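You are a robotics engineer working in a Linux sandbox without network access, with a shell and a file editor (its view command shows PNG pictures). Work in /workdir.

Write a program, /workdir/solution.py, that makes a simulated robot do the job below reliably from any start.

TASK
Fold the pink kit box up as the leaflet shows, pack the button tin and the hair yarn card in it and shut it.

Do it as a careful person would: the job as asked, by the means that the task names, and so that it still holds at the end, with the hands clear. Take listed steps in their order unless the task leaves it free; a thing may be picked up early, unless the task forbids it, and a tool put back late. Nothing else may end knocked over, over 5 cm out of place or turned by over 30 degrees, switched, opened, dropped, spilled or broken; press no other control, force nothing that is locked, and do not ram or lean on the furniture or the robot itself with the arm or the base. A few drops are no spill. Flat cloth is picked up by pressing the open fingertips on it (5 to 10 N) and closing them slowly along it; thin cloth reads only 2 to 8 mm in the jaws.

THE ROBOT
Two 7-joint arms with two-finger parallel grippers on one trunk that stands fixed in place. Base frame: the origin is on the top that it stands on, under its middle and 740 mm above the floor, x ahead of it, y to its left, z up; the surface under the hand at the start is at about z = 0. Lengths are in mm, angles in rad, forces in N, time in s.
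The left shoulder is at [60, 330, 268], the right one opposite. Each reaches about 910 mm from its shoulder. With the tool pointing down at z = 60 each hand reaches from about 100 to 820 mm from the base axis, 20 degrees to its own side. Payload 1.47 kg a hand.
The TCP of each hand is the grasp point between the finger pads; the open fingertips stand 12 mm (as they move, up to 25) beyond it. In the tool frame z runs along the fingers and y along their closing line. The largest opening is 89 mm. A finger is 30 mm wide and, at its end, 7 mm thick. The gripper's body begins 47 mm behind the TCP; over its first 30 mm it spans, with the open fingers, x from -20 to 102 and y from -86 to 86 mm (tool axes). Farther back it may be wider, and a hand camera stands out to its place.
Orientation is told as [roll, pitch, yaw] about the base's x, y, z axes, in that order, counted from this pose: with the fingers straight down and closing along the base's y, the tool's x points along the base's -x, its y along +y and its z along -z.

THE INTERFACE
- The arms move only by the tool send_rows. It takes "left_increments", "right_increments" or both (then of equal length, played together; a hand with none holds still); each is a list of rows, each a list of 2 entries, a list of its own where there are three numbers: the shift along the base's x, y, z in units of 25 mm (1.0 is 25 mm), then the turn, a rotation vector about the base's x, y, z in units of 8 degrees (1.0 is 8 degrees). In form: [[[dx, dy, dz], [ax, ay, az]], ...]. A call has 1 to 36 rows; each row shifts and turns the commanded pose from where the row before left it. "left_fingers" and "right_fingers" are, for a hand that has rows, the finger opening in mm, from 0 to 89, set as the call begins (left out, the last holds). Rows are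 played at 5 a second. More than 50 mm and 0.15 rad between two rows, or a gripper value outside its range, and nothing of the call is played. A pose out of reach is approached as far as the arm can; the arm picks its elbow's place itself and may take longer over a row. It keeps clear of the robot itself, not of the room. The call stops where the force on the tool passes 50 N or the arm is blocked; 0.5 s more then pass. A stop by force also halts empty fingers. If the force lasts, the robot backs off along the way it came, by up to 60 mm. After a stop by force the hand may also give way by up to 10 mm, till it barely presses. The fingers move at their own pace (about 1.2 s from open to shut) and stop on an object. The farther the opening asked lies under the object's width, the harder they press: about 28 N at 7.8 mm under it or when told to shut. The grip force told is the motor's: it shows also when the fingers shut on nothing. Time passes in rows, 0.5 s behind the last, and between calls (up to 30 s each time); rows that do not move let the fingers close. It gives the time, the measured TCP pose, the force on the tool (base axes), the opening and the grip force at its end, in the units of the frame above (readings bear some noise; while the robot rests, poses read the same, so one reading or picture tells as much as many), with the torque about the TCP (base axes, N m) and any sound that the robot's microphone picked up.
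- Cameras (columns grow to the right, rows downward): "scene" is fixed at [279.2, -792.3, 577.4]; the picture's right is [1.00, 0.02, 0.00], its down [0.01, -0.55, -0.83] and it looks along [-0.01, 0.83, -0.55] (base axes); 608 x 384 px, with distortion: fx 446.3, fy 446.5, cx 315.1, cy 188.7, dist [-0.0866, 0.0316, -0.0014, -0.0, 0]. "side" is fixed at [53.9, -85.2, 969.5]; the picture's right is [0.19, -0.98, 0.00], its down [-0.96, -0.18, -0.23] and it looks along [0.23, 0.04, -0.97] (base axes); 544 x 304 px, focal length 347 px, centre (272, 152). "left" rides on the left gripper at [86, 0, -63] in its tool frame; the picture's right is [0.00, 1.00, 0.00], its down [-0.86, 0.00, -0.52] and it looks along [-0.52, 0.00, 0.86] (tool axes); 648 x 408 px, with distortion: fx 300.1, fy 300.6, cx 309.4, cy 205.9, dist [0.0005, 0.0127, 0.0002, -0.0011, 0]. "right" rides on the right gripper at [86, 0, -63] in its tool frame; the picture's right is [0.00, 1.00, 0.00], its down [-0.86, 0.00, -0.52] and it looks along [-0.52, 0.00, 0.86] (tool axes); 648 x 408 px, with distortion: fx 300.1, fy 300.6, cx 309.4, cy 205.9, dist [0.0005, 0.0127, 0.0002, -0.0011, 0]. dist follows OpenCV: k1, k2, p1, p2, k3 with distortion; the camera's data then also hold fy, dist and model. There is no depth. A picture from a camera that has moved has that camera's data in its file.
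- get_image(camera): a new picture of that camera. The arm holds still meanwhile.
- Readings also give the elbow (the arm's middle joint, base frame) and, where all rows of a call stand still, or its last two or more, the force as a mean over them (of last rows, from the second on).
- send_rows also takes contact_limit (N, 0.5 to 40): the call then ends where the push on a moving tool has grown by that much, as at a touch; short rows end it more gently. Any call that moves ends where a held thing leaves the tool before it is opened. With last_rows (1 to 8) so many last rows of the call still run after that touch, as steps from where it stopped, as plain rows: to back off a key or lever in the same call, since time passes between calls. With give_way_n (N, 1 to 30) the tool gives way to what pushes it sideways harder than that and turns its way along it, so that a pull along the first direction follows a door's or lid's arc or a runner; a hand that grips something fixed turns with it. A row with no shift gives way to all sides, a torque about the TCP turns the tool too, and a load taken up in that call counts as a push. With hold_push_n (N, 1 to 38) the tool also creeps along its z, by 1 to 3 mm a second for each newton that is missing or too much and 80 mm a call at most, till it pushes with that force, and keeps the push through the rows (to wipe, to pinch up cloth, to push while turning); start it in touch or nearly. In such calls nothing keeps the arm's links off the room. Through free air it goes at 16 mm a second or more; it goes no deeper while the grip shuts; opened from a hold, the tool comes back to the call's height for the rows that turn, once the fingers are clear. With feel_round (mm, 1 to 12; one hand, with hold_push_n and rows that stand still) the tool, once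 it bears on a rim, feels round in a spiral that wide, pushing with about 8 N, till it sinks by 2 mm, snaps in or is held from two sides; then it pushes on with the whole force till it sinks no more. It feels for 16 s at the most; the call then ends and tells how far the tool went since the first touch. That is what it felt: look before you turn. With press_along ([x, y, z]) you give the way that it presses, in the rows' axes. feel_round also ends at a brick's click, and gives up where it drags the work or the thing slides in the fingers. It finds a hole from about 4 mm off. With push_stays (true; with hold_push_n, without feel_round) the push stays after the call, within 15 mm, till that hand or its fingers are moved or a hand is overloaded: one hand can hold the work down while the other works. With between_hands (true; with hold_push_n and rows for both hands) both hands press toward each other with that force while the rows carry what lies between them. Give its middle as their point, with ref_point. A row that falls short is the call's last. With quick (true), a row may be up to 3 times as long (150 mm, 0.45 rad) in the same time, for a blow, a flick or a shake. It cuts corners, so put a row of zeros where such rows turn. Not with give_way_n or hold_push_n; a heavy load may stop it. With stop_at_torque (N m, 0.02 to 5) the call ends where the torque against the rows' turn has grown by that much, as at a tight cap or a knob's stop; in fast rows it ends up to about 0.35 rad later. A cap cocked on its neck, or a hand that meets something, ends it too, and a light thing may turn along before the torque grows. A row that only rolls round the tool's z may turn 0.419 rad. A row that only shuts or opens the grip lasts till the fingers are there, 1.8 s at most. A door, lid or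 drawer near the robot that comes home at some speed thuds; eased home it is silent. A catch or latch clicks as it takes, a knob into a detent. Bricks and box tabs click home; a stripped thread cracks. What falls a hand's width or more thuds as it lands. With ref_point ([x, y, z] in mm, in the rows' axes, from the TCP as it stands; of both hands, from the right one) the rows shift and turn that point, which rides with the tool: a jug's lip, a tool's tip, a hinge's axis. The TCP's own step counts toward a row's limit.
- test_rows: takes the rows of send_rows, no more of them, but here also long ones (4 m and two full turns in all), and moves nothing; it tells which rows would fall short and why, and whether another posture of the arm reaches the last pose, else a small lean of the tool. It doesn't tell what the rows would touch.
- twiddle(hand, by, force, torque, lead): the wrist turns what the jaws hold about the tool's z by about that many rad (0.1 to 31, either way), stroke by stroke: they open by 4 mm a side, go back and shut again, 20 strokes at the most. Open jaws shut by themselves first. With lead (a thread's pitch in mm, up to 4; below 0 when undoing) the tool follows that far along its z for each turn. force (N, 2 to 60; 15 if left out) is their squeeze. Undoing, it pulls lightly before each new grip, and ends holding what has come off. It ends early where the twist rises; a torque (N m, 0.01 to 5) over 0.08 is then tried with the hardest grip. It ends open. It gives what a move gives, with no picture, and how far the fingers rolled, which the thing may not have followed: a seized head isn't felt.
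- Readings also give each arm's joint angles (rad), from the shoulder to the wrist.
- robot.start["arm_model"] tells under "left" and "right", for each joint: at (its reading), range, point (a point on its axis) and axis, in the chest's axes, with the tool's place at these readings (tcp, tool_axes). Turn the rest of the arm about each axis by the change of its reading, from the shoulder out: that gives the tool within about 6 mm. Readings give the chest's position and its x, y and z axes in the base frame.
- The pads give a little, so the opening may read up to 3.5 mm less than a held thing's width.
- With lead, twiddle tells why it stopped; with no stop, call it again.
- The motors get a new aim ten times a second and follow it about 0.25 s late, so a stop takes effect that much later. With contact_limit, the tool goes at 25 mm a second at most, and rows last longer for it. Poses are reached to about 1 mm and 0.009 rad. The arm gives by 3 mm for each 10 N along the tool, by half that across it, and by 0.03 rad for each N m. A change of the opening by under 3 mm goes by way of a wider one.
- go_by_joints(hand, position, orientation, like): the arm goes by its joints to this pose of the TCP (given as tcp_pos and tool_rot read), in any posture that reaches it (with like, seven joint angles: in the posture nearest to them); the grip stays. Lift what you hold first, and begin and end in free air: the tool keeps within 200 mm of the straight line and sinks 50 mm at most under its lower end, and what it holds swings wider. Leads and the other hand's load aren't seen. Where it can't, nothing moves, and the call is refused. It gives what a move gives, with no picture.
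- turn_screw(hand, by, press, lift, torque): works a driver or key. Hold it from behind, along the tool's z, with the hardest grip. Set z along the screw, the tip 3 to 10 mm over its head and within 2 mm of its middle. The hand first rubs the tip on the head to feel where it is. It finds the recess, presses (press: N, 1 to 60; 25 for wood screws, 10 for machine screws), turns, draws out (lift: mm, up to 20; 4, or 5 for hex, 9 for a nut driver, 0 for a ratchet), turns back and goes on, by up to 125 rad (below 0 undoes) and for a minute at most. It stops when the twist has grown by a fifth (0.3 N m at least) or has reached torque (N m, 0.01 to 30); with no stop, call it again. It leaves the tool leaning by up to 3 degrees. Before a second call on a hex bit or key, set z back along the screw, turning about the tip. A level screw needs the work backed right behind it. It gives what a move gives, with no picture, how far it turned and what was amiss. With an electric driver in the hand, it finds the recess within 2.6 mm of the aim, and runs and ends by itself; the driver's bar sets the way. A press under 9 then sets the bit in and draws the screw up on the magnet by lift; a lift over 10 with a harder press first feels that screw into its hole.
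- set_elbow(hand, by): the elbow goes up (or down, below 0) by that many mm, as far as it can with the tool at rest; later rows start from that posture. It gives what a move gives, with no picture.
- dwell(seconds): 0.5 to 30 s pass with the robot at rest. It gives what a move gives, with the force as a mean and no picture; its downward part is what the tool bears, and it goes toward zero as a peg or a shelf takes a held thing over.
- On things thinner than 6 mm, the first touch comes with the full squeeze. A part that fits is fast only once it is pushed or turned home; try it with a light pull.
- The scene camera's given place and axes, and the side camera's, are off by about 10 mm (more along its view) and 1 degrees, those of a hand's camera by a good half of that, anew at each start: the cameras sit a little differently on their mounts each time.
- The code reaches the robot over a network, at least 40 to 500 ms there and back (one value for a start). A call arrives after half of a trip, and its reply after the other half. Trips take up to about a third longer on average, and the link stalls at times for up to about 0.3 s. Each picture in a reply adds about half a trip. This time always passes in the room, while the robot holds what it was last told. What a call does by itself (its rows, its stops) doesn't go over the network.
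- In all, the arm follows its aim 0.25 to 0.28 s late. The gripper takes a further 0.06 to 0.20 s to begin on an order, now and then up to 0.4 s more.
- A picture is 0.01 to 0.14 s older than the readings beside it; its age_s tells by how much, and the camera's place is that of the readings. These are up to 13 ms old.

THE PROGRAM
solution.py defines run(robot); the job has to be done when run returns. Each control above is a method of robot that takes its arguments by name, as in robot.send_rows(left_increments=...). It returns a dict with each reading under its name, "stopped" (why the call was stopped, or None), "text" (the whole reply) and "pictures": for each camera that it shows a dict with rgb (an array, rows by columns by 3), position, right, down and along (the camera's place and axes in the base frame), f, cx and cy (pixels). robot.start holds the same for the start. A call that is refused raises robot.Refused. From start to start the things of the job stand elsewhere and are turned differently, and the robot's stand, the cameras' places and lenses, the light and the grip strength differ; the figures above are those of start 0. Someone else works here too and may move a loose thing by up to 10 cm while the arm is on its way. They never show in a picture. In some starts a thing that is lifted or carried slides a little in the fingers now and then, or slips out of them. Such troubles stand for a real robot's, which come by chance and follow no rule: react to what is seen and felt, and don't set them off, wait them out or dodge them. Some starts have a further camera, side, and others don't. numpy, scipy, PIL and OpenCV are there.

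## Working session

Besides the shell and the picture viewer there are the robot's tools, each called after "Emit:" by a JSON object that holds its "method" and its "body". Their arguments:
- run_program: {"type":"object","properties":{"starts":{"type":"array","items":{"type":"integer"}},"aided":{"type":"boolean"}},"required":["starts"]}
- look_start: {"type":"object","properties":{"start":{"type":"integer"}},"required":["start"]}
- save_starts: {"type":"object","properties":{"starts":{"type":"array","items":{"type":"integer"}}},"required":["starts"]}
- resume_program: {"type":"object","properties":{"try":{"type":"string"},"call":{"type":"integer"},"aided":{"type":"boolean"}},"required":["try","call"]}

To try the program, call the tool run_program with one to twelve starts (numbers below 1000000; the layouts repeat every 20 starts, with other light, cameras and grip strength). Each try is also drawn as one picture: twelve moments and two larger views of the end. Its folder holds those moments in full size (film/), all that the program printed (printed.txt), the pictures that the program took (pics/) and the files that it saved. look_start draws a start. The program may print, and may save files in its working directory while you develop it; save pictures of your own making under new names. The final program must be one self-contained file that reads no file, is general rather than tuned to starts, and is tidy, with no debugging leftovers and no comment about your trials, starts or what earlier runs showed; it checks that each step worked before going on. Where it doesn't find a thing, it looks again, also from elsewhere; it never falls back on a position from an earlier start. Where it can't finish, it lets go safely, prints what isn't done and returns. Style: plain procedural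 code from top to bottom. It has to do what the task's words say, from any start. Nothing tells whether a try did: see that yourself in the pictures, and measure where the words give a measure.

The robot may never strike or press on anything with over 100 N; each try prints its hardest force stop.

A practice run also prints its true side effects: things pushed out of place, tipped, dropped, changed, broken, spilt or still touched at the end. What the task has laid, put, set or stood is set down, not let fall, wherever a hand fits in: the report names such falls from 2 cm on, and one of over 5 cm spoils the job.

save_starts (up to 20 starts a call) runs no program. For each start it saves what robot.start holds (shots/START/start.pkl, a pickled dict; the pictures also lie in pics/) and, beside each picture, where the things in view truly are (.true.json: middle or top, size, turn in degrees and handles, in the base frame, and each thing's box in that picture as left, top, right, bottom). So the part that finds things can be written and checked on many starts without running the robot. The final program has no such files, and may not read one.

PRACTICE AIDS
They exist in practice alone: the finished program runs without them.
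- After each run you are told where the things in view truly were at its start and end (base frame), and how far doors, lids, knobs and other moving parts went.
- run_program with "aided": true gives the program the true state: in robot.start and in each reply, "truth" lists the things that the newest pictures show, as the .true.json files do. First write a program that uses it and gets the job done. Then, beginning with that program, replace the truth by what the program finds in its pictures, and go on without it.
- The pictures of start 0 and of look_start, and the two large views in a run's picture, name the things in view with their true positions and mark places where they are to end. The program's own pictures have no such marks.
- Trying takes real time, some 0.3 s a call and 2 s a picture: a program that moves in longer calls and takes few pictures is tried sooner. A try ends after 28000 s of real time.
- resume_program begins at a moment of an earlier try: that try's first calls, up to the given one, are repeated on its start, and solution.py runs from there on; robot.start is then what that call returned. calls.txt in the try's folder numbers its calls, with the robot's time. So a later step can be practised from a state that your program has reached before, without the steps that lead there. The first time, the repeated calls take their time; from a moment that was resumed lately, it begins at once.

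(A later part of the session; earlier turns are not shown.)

```bash
cd /workdir; for s in 20 11 4; do echo == $s; awk '/STAGE 4/{f=1} f' runs/051_start$s/log.txt | grep -E "wt=|iw=|click" | cut -c1-150 | tail -n +9; done
```

```text
== 20
[290] make_front_wall/raise_front_wall | l 0.1 194.2 1.2 F 0.2 -0.1 -0.1 POSTURE 0.1 0.0 0.6 2.7 -0.1 0.4 2.4 z559   iw=25.2 wt=3.9
[292] make_front_wall/raise_front_wall | l -0.7 180.4 18.2 F -0.2 1.1 0.4   iw=29.2 wt=6.1 fw=4.5
[293] make_front_wall/raise_front_wall | l 0.7 172.6 32.6 F 0.1 0.9 -0.8   iw=36.5 wt=9.0 fw=7.8
[294] make_front_wall/raise_front_wall | l -0.1 161.8 46.4 F -1.3 1.6 -0.2   iw=42.8 wt=11.7 fw=13.3
[295] make_front_wall/raise_front_wall | l -0.2 147.1 56.6 F -0.1 2.7 -0.4   iw=51.1 wt=14.8 fw=18.9
[296] make_front_wall/raise_front_wall | l 0.0 130.9 62.9 F -0.7 2.3 2.0   iw=60.9 wt=17.1 fw=26.6
[297] make_front_wall/raise_front_wall | l 1.3 89.4 65.0 F 1.5 1.4 3.3   iw=79.9 fw=54.7 fs=88.0 ffe=86.1 nfe=86.4 ns=88.4
[298] make_front_wall/raise_front_wall | l -0.6 69.4 60.8 F 0.8 1.8 1.7   iw=82.5 wt=16.4 fw=70.8 ffe=87.7 nfe=87.9
[299] make_front_wall/raise_front_wall | l -0.6 139.9 74.7 F 0.1 0.6 0.4   iw=45.0 wt=6.3 fw=35.0 ffe=84.8 nfe=85.4
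[300] make_front_wall/roll_inner_wall | l 39.8 169.3 73.4 F -0.6 -0.1 0.3 w50.0 g0.0   iw=44.0 fw=33.2
[301] make_front_wall/roll_inner_wall | l 38.5 59.3 37.3 F 1.7 -0.0 2.4 w50.9 g1.6   ffe=89.6 wt=15.3 iw=87.9 fw=89.9 fs=86.7 ns=87.4 nfe=89.6
[302] make_front_wall/roll_inner_wall | l 38.5 60.1 29.9 F 2.1 0.8 2.2 w46.2 g2.2   wt=14.5 iw=104.6 fw=86.1
[303] make_front_wall/roll_inner_wall | l 36.4 62.2 24.9 F 0.4 0.1 2.0 w39.1 g0.7 STOP stopped in row 2 (left hand): the held thing left the tool; the
[305] make_front_wall/roll_inner_wall | l 37.1 63.4 22.5 F -2.1 -0.1 3.7 w33.9 g2.4   iw=124.4 fw=87.8
[306] make_front_wall/roll_inner_wall | l 37.4 66.4 20.4 F -2.7 -1.3 3.8 w25.6 g2.6   iw=135.1 fw=90.4 fs=88.7 ns=88.7
[307] make_front_wall/roll_inner_wall | l 37.4 67.9 19.7 F 2.7 -3.5 2.8 w22.6 g4.1   wt=21.2 iw=133.5
[308] make_front_wall/roll_inner_wall | l 37.7 69.8 18.1 F 2.2 -4.5 4.3 w18.7 g8.3   wt=31.5 iw=130.7
[309] make_front_wall/roll_inner_wall | l 37.3 72.7 16.5 F 3.6 -6.8 5.2 w14.1 g5.6   iw=126.1 wt=44.5 fs=89.5 ns=89.5
[310] roll_inner_wall/rise | r -2.9 -15.5 62.6 F 1.1 -0.4 -0.9   iw=123.8 wt=48.8
[311] roll_inner_wall/grip | l 34.0 77.4 11.9 F 0.7 0.1 3.2 w9.2 g18.6   iw=121.9 wt=57.4
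[312] roll_inner_wall/grip | l 33.5 77.2 11.9 F 0.0 0.0 0.5 w9.8 g5.0   iw=120.4 wt=58.4
[313] make_front_wall/press_tabs | r -45.4 70.9 58.6 F 0.7 0.5 -0.7   iw=119.6 wt=59.9
[318] press_tabs/nudge | r -45.2 72.2 52.9 F -3.0 -5.7 17.3   iw=118.4 wt=61.1 bw=-0.9
[319] press_tabs/nudge | r -45.1 72.4 52.7 F -3.3 -6.4 22.1   iw=117.3 wt=62.2
[320] press_tabs/nudge | r -45.2 72.3 50.8 F -4.1 -8.4 25.9  ['heard: click, click'] iw=99.9 fw=89.6 wt=80.5
[322] press_tabs/grip | l 34.4 73.2 13.9 F -0.1 -0.1 0.0 w49.9 g0.0   wt=78.9
[335] slide_box/grip | l 0.1 73.4 19.3 F -0.1 0.1 -0.1 w9.6 g4.9   iw=101.6
[337] slide_box/grip | l 0.2 73.8 21.8 F -0.0 -0.3 -0.1 w45.3 g0.1   wt=77.2
[392] slide_box/grip | l -0.4 72.3 17.9 F -0.1 -0.0 0.1 w9.6 g4.7   iw=103.4
[394] slide_box/grip | l 0.5 73.9 21.2 F -0.1 -0.1 -0.0 w44.9 g0.0   wt=75.4
[452] slide_box/grip | l 0.7 74.1 18.5 F 0.1 -0.2 0.3 w9.8 g5.3   iw=105.2
[454] slide_box/grip | l 0.2 73.6 21.6 F 0.2 0.1 -0.1 w45.3 g0.1   wt=73.5
[511] hold_front/bear_down | l 33.6 79.9 50.6 F -3.1 4.4 21.4   wt=75.6 iw=104.5
[518] raise_back_wall/bend_back_wall | r -15.5 -249.4 94.5 F 0.2 0.7 -0.4 w2.7 g18.0   flap=77.4 wt=76.7 iw=103.5 lid=2.7
[527] raise_back_wall/rise | l 30.9 84.8 81.6 F -0.2 -0.5 0.3   wt=76.0 fw=89.6
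[537] slide_box/grip | l 0.1 73.7 16.7 F -0.0 -0.0 -0.1 w9.4 g5.7   iw=104.4 bw=34.0
[539] slide_box/grip | l 0.6 72.7 21.2 F -0.0 0.2 -0.2 w45.0 g0.0   wt=74.3 bw=32.7
== 11
[283] make_front_wall/raise_front_wall | l 0.5 192.5 4.2 F -0.7 -0.4 -0.1 POSTURE 0.3 0.0 0.4 2.7 -0.0 0.4 2.4 z561   iw=13.8 wt=9.7 fw=-0.0
[285] make_front_wall/raise_front_wall | l -0.0 180.2 18.2 F 0.8 3.5 0.1   iw=21.0 wt=15.9 fw=2.7
[286] make_front_wall/raise_front_wall | l -0.4 172.9 31.7 F 0.3 1.7 -0.4   iw=23.5 wt=18.7 fw=9.7
[287] make_front_wall/raise_front_wall | l -0.2 161.2 47.2 F -0.9 1.7 -0.3   iw=26.9 wt=21.8 fw=17.3
[288] make_front_wall/raise_front_wall | l -0.1 147.1 57.2 F 0.0 2.6 -0.1   iw=31.3 wt=25.6 fs=89.7 fw=24.2
[289] make_front_wall/raise_front_wall | l 1.4 130.3 64.2 F -0.2 3.7 2.1   iw=33.5 wt=33.1 fs=88.8 fw=32.4
[290] make_front_wall/raise_front_wall | l 1.2 90.1 65.1 F 0.8 1.1 2.3   wt=57.7 fw=55.0 fs=87.3 ffe=85.7 ns=89.6
[291] make_front_wall/raise_front_wall | l -1.3 68.6 60.0 F 0.0 1.4 2.0   iw=31.6 wt=61.6 fw=73.1 ffe=87.7 nfe=88.5
[292] make_front_wall/raise_front_wall | l 0.3 140.6 74.1 F -0.5 0.4 -0.1   iw=16.5 wt=31.3 fw=34.6 ffe=83.6 nfe=86.9
[294] make_front_wall/roll_inner_wall | l 39.0 57.9 37.9 F 1.0 1.4 3.5 w50.7 g1.5   ffe=93.4 wt=65.7 iw=30.7 fw=90.5 nfe=90.1
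[295] make_front_wall/roll_inner_wall | l 38.4 59.7 32.2 F -0.5 -0.7 2.3 w48.5 g0.7 STOP stopped in row 3 (left hand): the held thing left the tool; t
[296] make_front_wall/roll_inner_wall | l 38.7 60.0 29.8 F 0.3 0.3 2.1 w44.7 g0.7   ffe=91.4 wt=83.9 fw=89.3
[297] make_front_wall/roll_inner_wall | l 38.2 62.7 24.4 F 1.2 -0.1 2.3 w39.5 g1.5   ffe=89.5 wt=96.0 fw=87.7 iw=31.9 fs=89.9
[298] make_front_wall/roll_inner_wall | l 37.5 63.8 23.0 F 2.4 -1.1 3.8 w33.6 g1.9   iw=40.3
[299] make_front_wall/roll_inner_wall | l 35.9 66.2 20.3 F 0.9 -0.3 2.7 w27.7 g1.9   wt=97.0 fw=88.4 iw=51.4
[300] make_front_wall/roll_inner_wall | l 35.4 68.6 18.9 F 1.1 -1.0 3.3 w21.7 g25.8   iw=62.6
[301] make_front_wall/roll_inner_wall | l 34.9 68.8 17.3 F 0.3 -2.6 3.1 w21.9 g15.4 STOP stopped in row 2 (left hand): the held thing left the tool; t
[303] make_front_wall/roll_inner_wall | l 35.6 70.1 18.3 F -3.5 -8.0 7.1 w20.8 g24.9   wt=90.2 iw=71.5
[304] roll_inner_wall/rise | r -4.5 -17.7 62.1 F -0.9 -0.1 0.0   wt=87.6 iw=74.7 fw=89.3
[306] roll_inner_wall/grip | l 38.3 75.2 18.6 F 0.1 0.2 0.2 w12.5 g15.0   wt=70.8 iw=103.9
[307] make_front_wall/press_tabs | r -44.3 73.0 59.2 F -0.1 -0.2 -0.2   wt=72.2 iw=108.0 bw=-0.9
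[311] press_tabs/nudge | r -44.3 73.5 52.1 F -2.1 -1.2 6.7   wt=73.1 iw=107.1
[312] press_tabs/nudge | r -44.4 73.8 51.4 F -2.5 -2.3 9.9   wt=79.0 iw=101.4
[313] press_tabs/nudge | r -44.5 74.2 51.0 F -1.6 -4.5 15.3  ['heard: click, click'] wt=80.7 iw=99.7
[315] press_tabs/grip | l 39.0 73.4 20.6 F -0.1 -0.0 -0.1 w50.1 g0.0   iw=98.3 bw=-0.1
[328] slide_box/grip | l 0.2 72.6 17.3 F -0.1 0.0 0.1 w9.6 g16.9   iw=99.4
[330] slide_box/grip | l -0.2 73.5 22.3 F 0.2 -0.2 0.1 w44.9 g0.1   iw=98.2
[386] slide_box/grip | l -0.5 74.9 19.9 F -0.1 0.1 0.1 w9.6 g8.1   iw=99.4
[388] slide_box/grip | l 1.1 72.9 21.1 F -0.1 0.1 0.5 w44.9 g0.2   iw=98.1
[473] slide_box/grip | l 0.4 73.7 20.0 F -0.1 -0.1 -0.1 w9.6 g5.5   iw=99.1
[475] slide_box/grip | l 0.6 75.0 23.2 F 0.3 0.0 0.0 w45.2 g0.2   iw=97.9
[532] hold_front/bear_down | l 33.6 80.1 50.0 F -2.4 3.9 21.0   wt=81.6
[539] raise_back_wall/bend_back_wall | r -14.5 -249.2 95.5 F 1.0 1.7 -1.8 w3.0 g24.9   wt=84.0 iw=95.1 lid=2.9
[558] slide_box/grip | l 1.2 73.3 18.8 F -0.1 -0.2 0.0 w9.5 g17.3   iw=96.1
[560] slide_box/grip | l -0.2 72.9 21.1 F -0.1 -0.2 0.1 w44.7 g0.1   iw=95.0 bw=32.4
== 4
[286] make_front_wall/raise_front_wall | l 0.3 192.6 3.1 F 0.1 0.5 -0.5 POSTURE 0.1 0.0 0.7 2.7 -0.0 0.4 2.4 z563   iw=16.9 wt=7.7 fw=-0.0
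[288] make_front_wall/raise_front_wall | l -0.4 179.3 18.7 F -0.7 3.6 0.7   iw=28.1 wt=14.3 fw=1.1
[289] make_front_wall/raise_front_wall | l -0.8 173.1 32.5 F 0.4 2.2 -0.1   wt=15.1 fw=9.5
[290] make_front_wall/raise_front_wall | l 0.6 160.8 47.0 F 0.3 1.1 -0.1   iw=32.7 wt=18.7 fw=16.8
[291] make_front_wall/raise_front_wall | l 0.5 146.9 56.2 F 0.3 3.2 1.5   iw=38.2 wt=21.9 fw=23.2
[292] make_front_wall/raise_front_wall | l 0.6 129.8 62.9 F 0.3 2.6 0.5   iw=43.3 wt=27.9 fw=32.0
[293] make_front_wall/raise_front_wall | l 0.4 90.8 65.6 F 0.9 2.3 2.6   iw=47.5 wt=42.5 fw=57.4 fs=86.9 nfe=86.0 ffe=85.8 ns=87.3
[294] make_front_wall/raise_front_wall | l -0.4 68.8 60.8 F 0.7 0.4 1.9   iw=45.6 wt=45.4 fw=77.2 nfe=88.2 ffe=88.1
[295] make_front_wall/raise_front_wall | l 0.2 140.2 74.7 F 0.2 1.0 -0.5   iw=24.1 wt=21.9 fw=37.5 ffe=83.9 nfe=84.5
[297] make_front_wall/roll_inner_wall | l 39.5 57.6 36.8 F 1.0 3.3 1.9 w52.3 g4.0   ffe=90.0 wt=54.7 iw=47.4 fw=87.9 fs=85.8 ns=85.9 nfe=89.7
[298] make_front_wall/roll_inner_wall | l 39.3 60.3 30.7 F 1.0 0.9 3.3 w44.5 g2.0   ffe=91.3 wt=64.9 iw=52.1 nfe=91.1
[299] make_front_wall/roll_inner_wall | l 36.2 61.6 24.2 F 0.1 -0.7 0.9 w39.6 g1.8 STOP stopped in row 2 (left hand): the held thing left the tool; th
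[301] make_front_wall/roll_inner_wall | l 39.5 64.0 23.4 F 1.9 -1.5 1.7 w32.7 g2.4   wt=73.7 iw=66.8
[302] make_front_wall/roll_inner_wall | l 35.4 66.5 20.4 F 1.9 -1.5 2.0 w27.7 g1.4   wt=74.8 iw=76.0 fw=87.7
[303] make_front_wall/roll_inner_wall | l 35.9 68.9 17.9 F -0.1 -1.9 2.7 w21.4 g1.3   wt=77.3 iw=84.0
[304] make_front_wall/roll_inner_wall | l 36.3 70.8 17.2 F 0.7 -2.8 1.8 w16.9 g2.2   iw=90.3 fw=88.7 fs=88.3 ns=88.3
[305] make_front_wall/roll_inner_wall | l 36.5 71.9 17.4 F -2.7 -2.5 7.6 w15.2 g10.8   wt=73.9 iw=97.1
[306] roll_inner_wall/rise | r -2.7 -15.8 62.7 F -0.2 0.3 0.2   wt=72.8 iw=99.9
[307] roll_inner_wall/grip | l 37.5 74.3 17.0 F -0.8 -0.6 7.7 w9.5 g28.0   wt=73.6 iw=106.6 fw=89.9
[314] press_tabs/nudge | r -45.3 72.0 51.6 F -4.4 -4.1 14.3   wt=75.0 iw=105.3 bw=-0.9
[315] press_tabs/nudge | r -45.1 72.4 50.8 F -4.9 -6.5 18.5  ['heard: click, click'] wt=81.0 iw=99.5
[317] press_tabs/grip | l 38.1 73.0 18.7 F 0.0 0.2 0.2 w49.6 g0.0   wt=79.5
[330] slide_box/grip | l 1.8 73.0 18.4 F -0.4 0.2 0.1 w9.7 g16.8   iw=101.0
[332] slide_box/grip | l -0.1 72.8 21.9 F 0.0 0.2 -0.0 w45.1 g0.0   wt=78.0
[408] slide_box/grip | l -0.2 73.3 18.2 F 0.1 0.1 0.1 w9.5 g18.2   iw=102.4
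[410] slide_box/grip | l 0.3 73.6 21.8 F 0.1 -0.0 0.0 w44.5 g0.0   wt=77.0
[491] slide_box/grip | l -0.5 72.7 19.2 F -0.1 0.1 -0.1 w9.6 g7.5   iw=103.3
[493] slide_box/grip | l 0.9 74.2 22.4 F 0.0 0.1 0.1 w44.7 g0.1   iw=102.5
[557] raise_back_wall/bend_back_wall | r -15.7 -247.8 95.0 F -0.1 0.3 -0.3 w3.2 g24.7   flap=74.5 wt=78.9 iw=100.1 lid=3.5
[576] slide_box/grip | l -0.2 73.9 18.9 F -0.3 0.1 0.0 w9.9 g16.8   iw=101.2
[578] slide_box/grip | l 1.3 72.7 20.8 F 0.0 0.1 -0.2 w44.5 g0.0   wt=78.0
```

```bash
cd /workdir; for s in 4 19 1; do echo == $s; grep -B7 -A1 "PRINT Setback" runs/051_start$s/log.txt | cut -c1-200; done
```

```text
== 4
[365] lift_edge/nudge | r 122.1 -207.0 17.8 F 12.0 -2.2 0.5 POSTURE 0.1 0.0 0.3 2.7 -0.0 0.4 0.4 z563   fw=25.7
[366] lift_edge/nudge | r 119.2 -206.5 23.2 F 11.2 -1.2 1.9   fw=34.6
[367] lift_edge/nudge | r 115.3 -206.7 27.8 F 10.6 -1.0 4.1   fw=43.7
[368] lift_edge/nudge | r 110.0 -206.8 32.5 F 9.2 -0.3 6.3   fw=54.2
[369] fold_upright/bend_over | r 125.8 -209.0 5.2 F 4.1 -0.8 2.9 POSTURE 0.1 0.1 0.3 2.6 -0.0 0.4 0.4 z556   fw=6.8
[370] fold_upright/bend_over | r 94.6 -207.7 39.2 F 7.9 -7.4 21.6   fw=78.9
[371] fold_upright/bend_over | r 75.4 -206.0 37.2 F 0.1 1.8 4.7 STOP stopped in row 4 (right hand): the force on the tool passed its limit at 50 N (the reading ['stops so far: 1, the hardest at 50 N']
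PRINT Setback: the right hand was stopped: stopped in row 4 (right hand): the force on the tool passed its limit at 50 N (the readings are from after the stop); the commanded pose is now the measured 
[372] fold_upright/rise | r 74.4 -207.7 88.0 F 0.0 0.5 -0.4   fw=67.4
== 19
[37] hover/go_home | l 297.5 215.3 239.7 F 0.1 -0.1 -0.9 j 0.2 -0.2 0.0   
[38] take/hover | l 158.5 -117.4 124.7 F -0.1 -0.4 -0.3 w66.4 g0.1 j 0.6 0.5 0.3   
  SPOT [39] hair yarn card 429.3 -114.4 80.5 ([428.0, -116.0, 10.0], -99.0, 0)
[40] take/hover | l 160.0 -115.4 75.2 F 0.3 -0.4 -0.4 w66.1 g0.1 j 0.6 0.5 0.3   
  SPOT [41] hair yarn card 429.2 -113.7 80.5 ([428.0, -116.0, 10.0], -99.0, 0)
[42] take/hover | l 160.3 -113.2 39.5 F -0.1 -0.1 -0.7 w66.1 g0.0 j 0.6 0.6 0.3   
[43] take/lower | l 163.2 -117.4 18.4 F 0.4 0.5 2.8 w66.6 g0.5 STOP stopped in row 7 (left hand): the force on the tool changed by as much as was asked; the c  
PRINT Setback: the left hand was stopped: stopped in row 7 (left hand): the force on the tool changed by as much as was asked; the commanded pose now lies on the row's line, as far along as the tool g
[44] put_aside/rise | l 162.3 -117.0 87.6 F 0.4 -0.7 -0.4 w65.9 g0.0   
--
[122] lift_edge/nudge | r 135.5 1.5 10.9 F 12.5 -1.9 -1.2   fs=13.1
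[123] lift_edge/nudge | r 133.3 1.6 17.8 F 12.2 -2.4 -0.4   fs=21.9
[124] lift_edge/nudge | r 130.8 1.5 23.6 F 12.3 -2.5 1.5   fs=29.7
[125] lift_edge/nudge | r 127.8 1.4 28.9 F 11.1 -2.3 2.5   fs=37.1
[126] lift_edge/nudge | r 123.3 1.8 33.9 F 11.1 -3.4 5.0   fs=45.4
[127] lift_edge/nudge | r 118.1 1.9 38.7 F 11.2 -4.5 8.0   fs=54.0
[128] fold_upright/bend_over | r 135.1 1.3 0.6 F -0.1 -0.6 0.5 STOP stopped in row 6 (right hand): the force on the tool passed its limit at 50 N (the reading ['stops so far: 1, the hardest at 50 N'] 
PRINT Setback: the right hand was stopped: stopped in row 6 (right hand): the force on the tool passed its limit at 50 N (the readings are from after the stop); the commanded pose is now the measured 
[129] fold_upright/rise | r 133.8 1.3 90.3 F 0.1 0.7 -0.2   
--
  FIT [136] inspect l 246.0 -45.4 14.4 err 1.4 0.4 -0.3 ag 1.00 n273 d0.13 fs 28.9(23.8)+-1.1 | 
  SPOT [136] hair yarn card None ([512.0, 143.0, 10.0], -104.0, 0)
  SPOT [136] button tin None ([476.0, 236.0, 10.0], 25.0, 0)
[137] hover/go_home | l 296.5 217.4 241.0 F -0.5 0.5 0.8 j -0.0 -0.2 0.2   
[138] hover/go_home | l 296.5 217.9 240.8 F -0.0 -0.1 0.0 j -0.1 -0.2 0.3   
[139] hold/hover | l -56.4 -0.3 69.2 F 0.2 -0.2 -0.2 j 0.2 -0.0 1.0   
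[140] hold/lower | l -56.0 -0.2 68.1 F -0.9 -0.5 -0.2  ['left hand out of reach, approached as far as the arm can: row 1 (row 1: joint 7 at its end (1 is at the shoulder); short by 4.0 mm and 0.0 rad)
PRINT Setback: the left hand was stopped: out of reach
[141] fold_upright/rise | l -55.7 0.2 90.0 F 0.8 -0.1 0.4   
== 1
[264] press/nudge | r 1.3 -14.6 5.6 F -7.8 -3.5 22.1   
[265] hold/bear_down | r 1.5 -14.6 5.5 F -8.5 -3.3 28.8   
[266] hover/go_home | l 183.2 339.2 240.5 F 0.1 0.4 1.1 j -0.2 -0.2 0.4   
[267] raise_front_wall/hover | l -0.4 198.0 109.6 F -0.3 -0.4 -0.5 j 0.1 -0.4 0.7   
  FIT [268] confirm l 305.1 -99.2 1.7 err 1.4 1.4 0.8 ag 0.93 n107 d0.25 | 
[269] raise_front_wall/hover | l 0.3 194.8 30.8 F 0.7 0.1 -0.3 j -0.0 -0.1 0.9   
[270] raise_front_wall/lower | l 0.4 195.8 3.7 F -0.3 0.7 3.7 POSTURE -0.1 0.0 0.9 2.7 -0.0 0.4 2.4 z563 STOP stopped in row 6 (left hand): the force on the tool changed by as much as was asked; the c
PRINT Setback: the left hand was stopped: stopped in row 6 (left hand): the force on the tool changed by as much as was asked; the commanded pose now lies on the row's line, as far along as the tool g
[271] lock_front_wall/rise | l 0.8 195.3 89.8 F 0.2 0.3 -0.1   
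```

```bash
cd /workdir; grep -E "STAGE|SPOT|PRINT|NEAR|set_down|take" runs/051_start17/log.txt | grep -v "SPOT.*None" | cut -c1-175 | head -120
```

```text
STAGE 0 calibrate at call 0 t=0.0 real -0 clock 03:17:04
STAGE 1 clear_table at call 28 t=52.1 real 94 clock 03:18:37
  SPOT [31] hair yarn card 405.7 -144.3 113.2 ([405.0, -143.0, 10.0], -67.0, 0)
[38] take/hover | l 189.4 -47.9 121.2 F -0.1 -0.6 -0.2 w66.6 g0.0 j 0.8 0.5 0.2   
  SPOT [39] hair yarn card 404.2 -140.2 113.2 ([405.0, -143.0, 10.0], -67.0, 0)
[40] take/hover | l 186.8 -42.5 75.8 F 0.3 -0.2 -0.5 w66.6 g0.1 j 0.8 0.5 0.2   
  SPOT [41] hair yarn card 403.8 -139.9 113.2 ([405.0, -143.0, 10.0], -67.0, 0)
[42] take/hover | l 186.9 -45.3 39.3 F 0.2 -0.2 -0.8 w66.6 g0.1 j 0.8 0.6 0.2   
[43] take/lower | l 187.4 -44.3 10.7 F 0.7 0.2 -0.7 w66.6 g0.1   
[44] take/grip | l 187.3 -44.2 5.9 F -0.3 0.1 0.2 w39.8 g27.8   
  NEAR left {'leaflet': (3, '28/29', [[88, 0, -68]])}
[45] put_aside/set_down | l 261.0 223.3 32.5 F -0.3 -0.0 0.0 w39.8 g28.5   
  NEAR left {'leaflet': (-12, '4/5', [[88, 0, -68]])}
[46] put_aside/set_down | l 260.8 224.5 9.8 F -0.6 0.4 0.8 w39.8 g27.6 STOP stopped in row 8 (left hand): the force on the tool changed by as much as was asked; the c  
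  NEAR left {'leaflet': (-6, '0/2', [[88, 0, -68]])}
[47] set_down/grip | l 260.8 224.5 11.7 F 0.2 -0.0 -0.1 w54.0 g0.0   
  NEAR left {'leaflet': (-6, '0/8', [[88, 0, -68]])}
  SPOT [51] hair yarn card 510.8 114.9 113.2 ([511.0, 116.0, 10.0], -67.0, 0)
  SPOT [54] button tin 396.0 79.0 0.0 ([396.0, 79.0, 10.0], 34.0, 0)
[60] take/hover | l 149.5 173.0 125.7 F -0.2 0.1 -0.1 w75.3 g0.0 j 0.5 -0.1 0.2   
  SPOT [61] button tin 395.0 79.0 0.0 ([396.0, 79.0, 10.0], 34.0, 0)
[62] take/hover | l 149.6 172.4 76.2 F -0.1 0.3 -0.2 w75.3 g0.1 j 0.5 0.0 0.2   
  SPOT [63] button tin 395.0 79.0 0.0 ([396.0, 79.0, 10.0], 34.0, 0)
[64] take/hover | l 153.9 175.2 42.9 F 0.6 -0.2 -0.4 w75.3 g0.0 j 0.5 0.1 0.2   
[65] take/lower | l 151.0 169.5 11.9 F 0.0 -1.1 0.3 w75.3 g0.1   
[66] take/grip | l 151.2 169.4 5.8 F 0.0 -0.2 0.1 w48.4 g27.6   
[67] put_aside/set_down | l 350.5 260.8 31.9 F 0.2 -0.4 -0.4 w48.4 g28.1   
[68] put_aside/set_down | l 350.3 261.4 5.8 F 0.1 -0.5 0.2 w48.4 g27.4 STOP stopped in row 8 (left hand): the force on the tool changed by as much as was asked; the c  
[69] set_down/grip | l 350.2 261.4 8.3 F 0.2 0.0 0.1 w62.2 g0.0   
  SPOT [72] button tin 604.0 143.0 0.0 ([605.0, 144.0, 10.0], 33.0, 0)
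STAGE 2 fold_sides at call 75 t=131.7 real 239 clock 03:21:02
STAGE 3 fold_ears at call 187 t=337.2 real 605 clock 03:27:08
  SPOT [187] hair yarn card 509.3 115.6 111.0 ([511.0, 116.0, 10.0], -67.0, 0)
STAGE 4 lock_front_wall at call 259 t=488.7 real 894 clock 03:31:58
  SPOT [259] hair yarn card 509.3 116.0 112.8 ([511.0, 116.0, 10.0], -67.0, 0)
STAGE 5 fold_wings_and_flap at call 332 t=626.2 real 1161 clock 03:36:25
  SPOT [332] hair yarn card 509.2 116.2 112.4 ([511.0, 116.0, 10.0], -67.0, 0)
  NEAR right {'leaflet': (6, '1/2', [[88, 0, -68]])}
  NEAR right {'leaflet': (5, '1/2', [[88, 0, -68]])}
  NEAR right {'leaflet': (5, '1/2', [[88, 0, -68]])}
  NEAR right {'leaflet': (5, '0/2', [[88, 0, -68]])}
  SPOT [474] hair yarn card 492.1 112.7 93.4 ([511.0, 116.0, 10.0], -67.0, 0)
  SPOT [499] hair yarn card 492.0 114.0 90.0 ([511.0, 116.0, 10.0], -67.0, 0)
STAGE 6 raise_back_wall at call 552 t=1019.0 real 1915 clock 03:48:59
  SPOT [552] hair yarn card 508.8 115.9 113.2 ([511.0, 116.0, 10.0], -67.0, 0)
STAGE 7 pack_both at call 583 t=1102.4 real 2095 clock 03:51:59
  SPOT [597] hair yarn card 510.8 115.1 112.6 ([511.0, 116.0, 10.0], -67.0, 0)
[599] take/hover | l 201.1 118.9 125.5 F 0.5 -0.7 -0.2 w66.3 g0.1 j 0.2 0.2 0.3   
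  SPOT [600] hair yarn card 510.7 117.8 113.6 ([511.0, 116.0, 10.0], -67.0, 0)
[601] take/hover | l 198.5 117.9 73.8 F 0.0 0.1 -0.6 w66.3 g0.0 j 0.2 0.3 0.3   
  SPOT [602] hair yarn card 510.4 118.4 112.8 ([511.0, 116.0, 10.0], -67.0, 0)
  NEAR left {'leaflet': (5, '5/6', [[88, 0, -68]])}
[603] take/hover | l 197.0 120.6 39.9 F 0.4 -0.2 -0.4 w66.3 g0.0 j 0.2 0.4 0.3   
  NEAR left {'leaflet': (-9, '3/4', [[88, 0, -68]])}
[604] take/lower | l 200.9 122.8 10.1 F 0.2 0.3 0.4 w66.3 g0.0   
  NEAR left {'leaflet': (-9, '0/2', [[88, 0, -68]])}
[605] take/grip | l 200.8 122.7 5.6 F -0.1 -0.1 0.0 w40.1 g27.7   
  NEAR left {'leaflet': (-10, '0/30', [[88, 0, -68]])}
[606] pack/set_down | l 77.1 38.0 63.1 F -0.4 -0.5 -0.9 STOP stopped in row 24 (left hand): the held thing left the tool; the commanded pose is now the  
PRINT Setback: the hair yarn card has slipped out
  SPOT [610] hair yarn card 442.0 53.0 180.0 ([436.0, 48.0, 26.0], 18.0, 36)
  SPOT [616] hair yarn card 442.0 59.0 90.0 ([436.0, 48.0, 26.0], 18.0, 36)
[623] take/hover | l 123.4 73.0 128.7 F 0.2 -0.1 -0.2 w66.3 g0.0 j 0.6 0.1 -0.0   
  SPOT [624] hair yarn card 435.0 55.0 180.0 ([436.0, 48.0, 26.0], 18.0, 36)
[626] take/hover | l 116.3 73.1 74.1 F 0.1 -0.6 -0.1 w66.3 g0.0 j 0.8 0.2 -0.1   
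  SPOT [627] hair yarn card 451.6 42.2 108.4 ([436.0, 48.0, 26.0], 18.0, 36)
[628] take/hover | l 130.1 53.3 39.8 F 0.5 -0.1 -0.3 w66.3 g0.0 j 0.8 0.3 -0.2   
[629] take/lower | l 127.0 54.5 10.8 F -0.5 -0.1 0.7 w66.3 g0.0   
[630] take/grip | l 127.6 55.1 6.9 F -0.1 0.6 1.5 w42.0 g27.5   
[631] put_aside/set_down | l 217.3 154.2 31.2 F 0.4 0.3 0.2 w42.0 g27.0   
[632] put_aside/set_down | l 217.8 155.2 6.8 F -1.0 -0.3 1.1 w41.8 g26.4 STOP stopped in row 8 (left hand): the force on the tool changed by as much as was asked; the c  
[633] set_down/grip | l 217.8 155.3 8.9 F 0.1 -0.0 0.3 w56.1 g0.1   
  SPOT [636] hair yarn card 493.0 155.0 180.0 ([493.0, 156.0, 10.0], 2.0, 0)
[642] take/hover | l 192.3 159.6 126.2 F 0.2 0.3 0.1 w65.5 g0.0 j 0.5 0.1 -0.1   
  SPOT [643] hair yarn card 494.0 155.0 180.0 ([493.0, 156.0, 10.0], 2.0, 0)
[644] take/hover | l 191.0 157.8 72.1 F -0.0 0.0 -0.0 w65.5 g0.0 j 0.5 0.2 -0.1   
  SPOT [645] hair yarn card 494.0 156.0 180.0 ([493.0, 156.0, 10.0], 2.0, 0)
[646] take/hover | l 191.0 158.7 38.1 F 0.5 -0.1 -0.4 w65.5 g0.0 j 0.6 0.3 -0.2   
[647] take/lower | l 187.6 159.1 10.4 F -0.9 0.2 -0.6 w65.5 g0.1   
[648] take/grip | l 187.5 159.2 6.1 F -0.0 0.1 0.1 w40.0 g27.8   
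  NEAR left {'leaflet': (4, '12/13', [[0, -44, -52]])}
[649] put_aside/set_down | l 235.7 86.1 32.6 F 0.3 -0.1 0.0 w40.0 g27.0   
  NEAR left {'leaflet': (5, '0/5', [[0, -44, -52]])}
[650] put_aside/set_down | l 237.1 85.6 24.0 F 0.0 -0.4 -0.5 w40.0 g26.9 STOP stopped in row 4 (left hand): the force on the tool changed by as much as was asked; the c  
  NEAR left {'leaflet': (6, '2/11', [[0, -44, -52]])}
[651] put_aside/set_down | l 186.9 159.2 32.8 F -0.2 -0.1 0.2 w40.0 g27.0   
[652] put_aside/set_down | l 187.9 158.9 6.1 F -0.4 0.5 0.9 w40.0 g27.1 STOP stopped in row 9 (left hand): the force on the tool changed by as much as was asked; the c  
[653] set_down/grip | l 187.5 158.3 7.8 F -0.0 -0.0 -0.1 w54.0 g0.1   
  SPOT [656] hair yarn card 493.0 154.0 180.0 ([492.0, 154.0, 10.0], 0.0, 0)
[662] take/hover | l 189.7 160.0 122.4 F 0.3 0.3 0.1 w65.7 g0.1 j 0.4 0.1 0.0   
  SPOT [663] hair yarn card 493.0 154.0 180.0 ([492.0, 154.0, 10.0], 0.0, 0)
[664] take/hover | l 190.0 157.9 74.5 F 0.5 -0.1 -0.2 w65.7 g0.1 j 0.4 0.2 -0.1   
  SPOT [665] hair yarn card 494.0 154.0 180.0 ([492.0, 154.0, 10.0], 0.0, 0)
[666] take/hover | l 189.8 156.9 37.8 F 0.2 -0.2 -0.8 w65.7 g0.1 j 0.4 0.3 -0.1   
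[667] take/lower | l 189.9 159.5 11.3 F 0.2 0.3 0.1 w65.7 g0.2   
[668] take/grip | l 189.5 160.1 7.2 F 0.0 -0.0 -0.0 w40.0 g27.2   
  NEAR left {'leaflet': (4, '12/13', [[0, -44, -52]])}
[669] put_aside/set_down | l 234.2 85.3 31.0 F -0.0 -0.1 -0.1 w40.0 g27.8   
  NEAR left {'leaflet': (5, '4/5', [[0, -44, -52]])}
[670] put_aside/set_down | l 234.5 85.0 14.7 F -0.4 0.4 -0.7 w40.0 g27.1 STOP stopped in row 7 (left hand): the force on the tool changed by as much as was asked; the c  
  NEAR left {'leaflet': (2, '1/2', [[0, -47, -52]])}
[671] set_down/grip | l 234.1 86.0 16.3 F -0.2 -0.1 0.1 w53.9 g0.0   
  NEAR left {'leaflet': (2, '0/8', [[0, -47, -52]])}
  SPOT [674] hair yarn card 550.0 91.0 180.0 ([549.0, 91.0, 10.0], -1.0, 0)
  SPOT [679] hair yarn card 550.0 92.0 180.0 ([549.0, 91.0, 10.0], -1.0, 0)
[680] take/hover | l 235.9 83.2 124.9 F 0.6 -0.4 -0.3 w66.0 g0.1 j 0.4 0.3 0.0   
  SPOT [681] hair yarn card 550.0 91.0 180.0 ([549.0, 91.0, 10.0], -1.0, 0)
[682] take/hover | l 237.9 81.5 73.9 F 0.3 0.1 0.0 w66.0 g0.0 j 0.4 0.4 0.0   
  SPOT [683] hair yarn card 551.0 92.0 180.0 ([549.0, 91.0, 10.0], -1.0, 0)
  NEAR left {'leaflet': (0, '5/6', [[0, -51, -38]])}
[684] take/hover | l 237.8 83.7 38.4 F 0.4 0.3 -0.5 w66.0 g0.1 j 0.4 0.5 0.0   
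  NEAR left {'leaflet': (0, '0/4', [[0, -51, -38]])}
[685] take/lower | l 238.8 84.4 15.9 F -1.8 0.3 -0.6 w66.0 g0.0 STOP stopped in row 6 (left hand): the force on the tool changed by as much as was asked; the c  
PRINT Setback: the left hand was stopped: stopped in row 6 (left hand): the force on the tool changed by as much as was asked; the commanded pose now lies on the row's line, a
  NEAR left {'leaflet': (3, '3/8', [[0, -51, -38]])}
  SPOT [688] hair yarn card 493.7 129.4 170.5 ([494.0, 131.0, 10.0], -10.0, 0)
  SPOT [690] hair yarn card 494.9 130.5 170.5 ([494.0, 131.0, 10.0], -10.0, 0)
[696] take/hover | l 191.2 130.8 125.2 F 0.1 0.3 0.3 w65.8 g0.2 j 0.3 0.1 0.2   
  SPOT [697] hair yarn card 495.1 130.5 170.5 ([494.0, 131.0, 10.0], -10.0, 0)
[698] take/hover | l 188.0 132.3 74.8 F 0.1 -0.3 -0.1 w65.8 g0.0 j 0.3 0.2 0.1   
```

```bash
cd /workdir; for d in runs/051*; do echo -n "${d#*start}: "; grep -E "FIT.*inspect.*\+-" $d/log.txt | sed -E 's/.* d[0-9.]+ //; s/\+-[0-9.]+//g; s/ \|.*//' | tr '\n' ';' | cut -c1-420; echo; done; sed -n '/^\[271\]/,+4p' runs/051_start1/log.txt | cut -c1-150; sed -n '/^\[44\]/,+4p' runs/051_start19/log.txt | cut -c1-150;  grep -B6 -A12 "PRINT Setb" runs/051_start15/log.txt | cut -c1-150
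```

```text
1: fs 90.9(89.0);ns 109.9(89.2);ns 89.4(89.2);fs 82.1(81.7) ns 83.1(81.8);fs 82.1(81.7) ns 83.1(81.8);fs 90.9(89.8) ns 89.9(89.4);fs 95.3(89.8) ns 90.5(89.4);fw -1.1(0.1) wt -4.0(-0.8) iw 18.5(0.8);fw 89.0(89.5);fw 89.6(88.0);nw 87.7(87.4);nw 87.7(87.4);nw 91.2(90.6);flap 76.8(75.8);bw 36.2(35.5);bw 86.0(87.4) lid 93.4(94.3);

11: fs 90.1(89.8);fs 90.1(89.8);ns 90.8(89.4);ns 90.8(89.4);fs 82.1(81.7) ns 83.0(81.7);fs 82.1(81.7) ns 83.0(81.7);fs 92.3(90.6) ns 90.6(90.4);fs 92.3(90.6) ns 90.6(90.4);fw 89.2(89.5);fw 88.3(88.1);nw 87.0(86.7);nw 92.0(91.5);flap 76.7(75.8);flap 76.7(75.8);bw 33.4(33.5);bw 86.2(87.4) lid 93.7(94.5);

12: fs 93.2(90.4);ns 109.6(90.7);ns 90.9(90.7);fs 82.5(82.0) ns 83.0(81.8);fs 82.5(82.0) ns 83.0(81.8);fs 91.9(91.2) ns 92.6(91.6);fs 96.3(91.2) ns 92.7(91.6);fw 88.7(89.5);fw 90.4(89.1);nw 88.3(88.8);flap 77.8(76.2);flap 77.8(76.2);bw 34.8(35.2);bw 86.4(87.4) lid 93.2(94.5);

15: fs 89.1(88.0);fs 89.1(88.0);ns 88.9(88.4);ns 88.9(88.4);fs 82.1(81.6) ns 83.0(81.7);fs 82.1(81.6) ns 83.0(81.7);fs 89.5(88.7) ns 90.2(89.4);fs 89.5(88.7) ns 90.2(89.4);fw 90.2(89.5);fw 86.7(86.2);fw 91.4(91.0);nw 87.4(86.9);nw 87.4(86.9);nw 92.1(91.6);flap 76.3(74.2);bw 34.8(34.6);bw 85.3(87.4) lid 94.2(94.3);

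16: fs 89.1(88.0);fs 89.1(88.0);ns 90.0(89.1);ns 90.0(89.1);fs 81.8(81.6) ns 83.7(81.9);fs 81.8(81.6) ns 83.7(81.9);fs 91.1(88.7) ns 90.7(90.0);fs 91.1(88.7) ns 90.7(90.0);fw 90.0(89.5);fw 88.0(87.4);nw 88.2(87.3);nw 88.2(87.3);flap 74.9(74.0);bw 34.7(34.7);bw 85.2(87.4) lid 94.3(93.8);

17: fs 89.8(88.4);fs 89.8(88.4);ns 109.4(88.0);ns 88.4(88.0);fs 81.8(81.6) ns 82.9(81.5);fs 81.8(81.6) ns 82.9(81.5);fs 90.1(89.2) ns 89.9(89.0);fs 90.1(89.2) ns 89.9(89.0);fw 89.7(89.5);fw 87.9(87.3);fw 92.2(91.4);nw 86.5(86.5);nw 86.5(86.5);nw 91.5(91.5);flap 74.9(73.5);flap 74.9(73.5);bw 34.8(34.7);

18: fs 91.3(90.5);ns 90.8(90.2);ns 90.8(90.2);fs 81.9(82.0) ns 83.9(81.7);fs 81.9(82.0) ns 83.9(81.7);fs 91.4(91.3) ns 93.4(91.2);fs 91.4(91.3) ns 93.4(91.2);fw 89.5(89.5);fw 66.0(10.9);fw 8.8(10.9);fw 89.3(89.1);nw 88.5(88.0);flap 78.2(77.0);bw 34.7(35.2);bw 85.5(87.4) lid 94.1(94.2);bw 85.1(87.4) lid 106.6(94.2);

19: fs -4.0(23.8);fs 28.9(23.8);fs 27.5(23.8);fs 89.0(88.0);fs 89.0(88.0);ns 89.7(88.6);ns 89.7(88.6);fs 81.5(81.7) ns 83.9(81.7);fs 81.5(81.7) ns 83.9(81.7);fs 89.9(88.8) ns 90.3(89.6);fs 90.4(88.8) ns 90.1(89.6);fw 89.4(89.5);fw 86.7(87.4);fw 91.1(91.8);nw 86.7(86.2);nw 86.7(86.2);nw 91.6(91.4);flap 75.1(73.1);bw 34.3(34.4);bw 85.5(87.4) lid 93.8(94.0);

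20: fs 89.6(89.3);ns 90.0(89.1);ns 90.0(89.1);fs 81.8(81.7) ns 82.5(81.6);fs 81.8(81.7) ns 82.5(81.6);fs 90.8(90.0) ns 90.8(90.1);fs 90.8(90.0) ns 90.8(90.1);fw 91.3(89.5);fw 89.1(87.8);nw 88.5(87.7);nw 88.5(87.7);flap 77.2(76.4);bw 34.6(34.4);bw 83.9(87.4) lid 95.5(93.8);bw 83.9(87.4) lid 95.5(93.8);

33: fs 89.8(89.4);fs 89.8(89.4);ns 91.5(90.0);ns 91.5(90.0);fs 81.8(81.7) ns 83.5(81.7);fs 81.8(81.7) ns 83.5(81.7);fs 91.4(90.1) ns 91.5(90.9);fs 95.3(90.1) ns 91.7(90.9);fw 89.4(89.5);fw 88.5(88.0);nw 89.2(88.2);flap 76.0(75.0);bw 35.9(35.6);bw 86.2(87.4) lid 93.5(94.6);bw 86.2(87.4) lid 93.5(94.6);

4: fs 90.8(88.5);fs 90.8(88.5);ns 109.7(88.3);ns 88.1(88.3);fs 82.9(81.7) ns 82.2(81.7);fs 82.9(81.7) ns 82.2(81.7);fs 91.9(89.3) ns 89.1(89.3);fs 91.9(89.3) ns 89.1(89.3);fw 88.6(89.5);fw 3.7(67.4);fw 67.3(67.4);fw 88.4(87.8);nw 86.7(86.7);nw 86.7(86.7);nw 91.3(91.2);flap 75.8(74.2);bw 35.3(34.9);bw 87.1(87.4) lid 92.7(93.7);

7: fs 93.7(91.3);ns 111.8(90.8);ns 92.6(90.8);ns 92.6(90.8);ns 92.6(90.8);ns 106.2(90.8);ns 90.9(90.8);fs 82.5(82.1) ns 83.5(81.7);fs 82.5(82.1) ns 83.5(81.7);fs 98.9(91.9) ns 93.3(91.7);fs 99.1(91.9) ns 93.3(91.7);fw 89.1(89.5);fw 90.8(89.5);nw 88.8(88.9);flap 78.6(76.1);flap 78.6(76.1);flap 63.9(76.1);flap 78.7(76.1);flap 78.3(76.1);bw 36.1(36.1);bw 86.2(87.4) lid 93.6(94.6);

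[271] lock_front_wall/rise | l 0.8 195.3 89.8 F 0.2 0.3 -0.1   
[272] lock_front_wall/go_home | l 182.9 334.2 238.7 F 0.1 0.1 -0.3 j -0.2 -0.2 0.4   
[273] lock_front_wall/rise | r -4.3 -21.2 80.4 F -0.5 0.0 -0.6   
[274] lock_front_wall/go_home | r 187.5 -303.2 295.7 F -0.5 0.7 0.1 j -0.3 -0.1 0.1   
[275] hover/go_home | l 185.5 333.1 240.1 F 0.7 -0.2 0.1 j 0.1 -0.2 0.1   
[44] put_aside/rise | l 162.3 -117.0 87.6 F 0.4 -0.7 -0.4 w65.9 g0.0   
[45] hover/go_home | l 298.4 214.4 245.9 F 0.1 -0.5 -0.1 w65.9 g0.0 j 0.2 -0.2 -0.0   
[46] look_down/hover | l 116.2 -102.9 230.5 F -0.2 -0.2 -0.0 j 0.6 0.3 0.4   
  SPOT [47] hair yarn card 456.0 -87.3 77.5 ([455.0, -88.0, 10.0], -104.0, 0)
[49] look_down/hover | l 162.2 63.1 230.5 F 0.3 0.5 0.2 j 0.4 -0.2 0.3   
[62] take/hover | l 100.6 232.0 77.2 F 0.2 -0.2 -0.3 w75.0 g0.1 j 0.2 0.2 0.3   
  SPOT [63] button tin 507.0 140.0 0.0 ([506.0, 140.0, 10.0], -28.0, 0)
[64] take/hover | l 99.5 232.4 40.6 F -0.2 0.1 -0.7 w75.0 g0.1 j 0.2 0.3 0.2   
[65] take/lower | l 99.7 233.2 11.9 F -0.3 -0.4 -0.8 w75.0 g0.1   
[66] take/grip | l 99.6 233.0 6.1 F -0.1 0.2 0.2 w47.9 g27.4   
[67] put_aside/set_down | l 74.2 288.4 30.2 F -0.4 -0.0 0.9 STOP stopped in row 7 (left hand): the held thing left the tool; the commanded pose is now
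PRINT Setback: the button tin has slipped out
[68] put_aside/rise | l 74.0 286.3 90.2 F -0.6 0.7 -0.2   
[69] look_down/hover | l 36.3 265.7 229.3 F -0.3 0.1 -0.2 j 0.1 -0.2 0.2   
  SPOT [70] button tin 507.0 147.0 0.0 ([507.0, 148.0, 10.0], -29.0, 0)
[72] look_down/hover | l 35.6 102.1 230.1 F -0.1 -0.7 -0.1 j 0.2 -0.2 0.4   
[74] look_down/hover | l 161.5 -31.9 228.2 F 0.3 -0.7 0.0 j 0.5 0.4 0.5   
[76] take/hover | l 95.6 238.1 127.7 F 0.1 0.5 -0.4 w75.3 g0.1 j 0.0 0.1 0.4   
  SPOT [77] button tin 507.0 147.0 0.0 ([507.0, 148.0, 10.0], -29.0, 0)
[78] take/hover | l 96.6 239.4 77.4 F -0.1 -0.1 -0.2 w75.3 g0.0 j 0.0 0.2 0.4   
  SPOT [79] button tin 507.0 147.0 0.0 ([507.0, 148.0, 10.0], -29.0, 0)
[80] take/hover | l 96.5 238.2 41.9 F -0.1 0.2 0.0 w75.3 g0.1 j 0.1 0.3 0.3   
[81] take/lower | l 95.6 238.7 10.4 F -0.0 -0.9 0.3 w75.3 g0.0   
[82] take/grip | l 95.5 239.4 5.1 F 0.1 -0.0 0.2 w48.0 g28.0   
```

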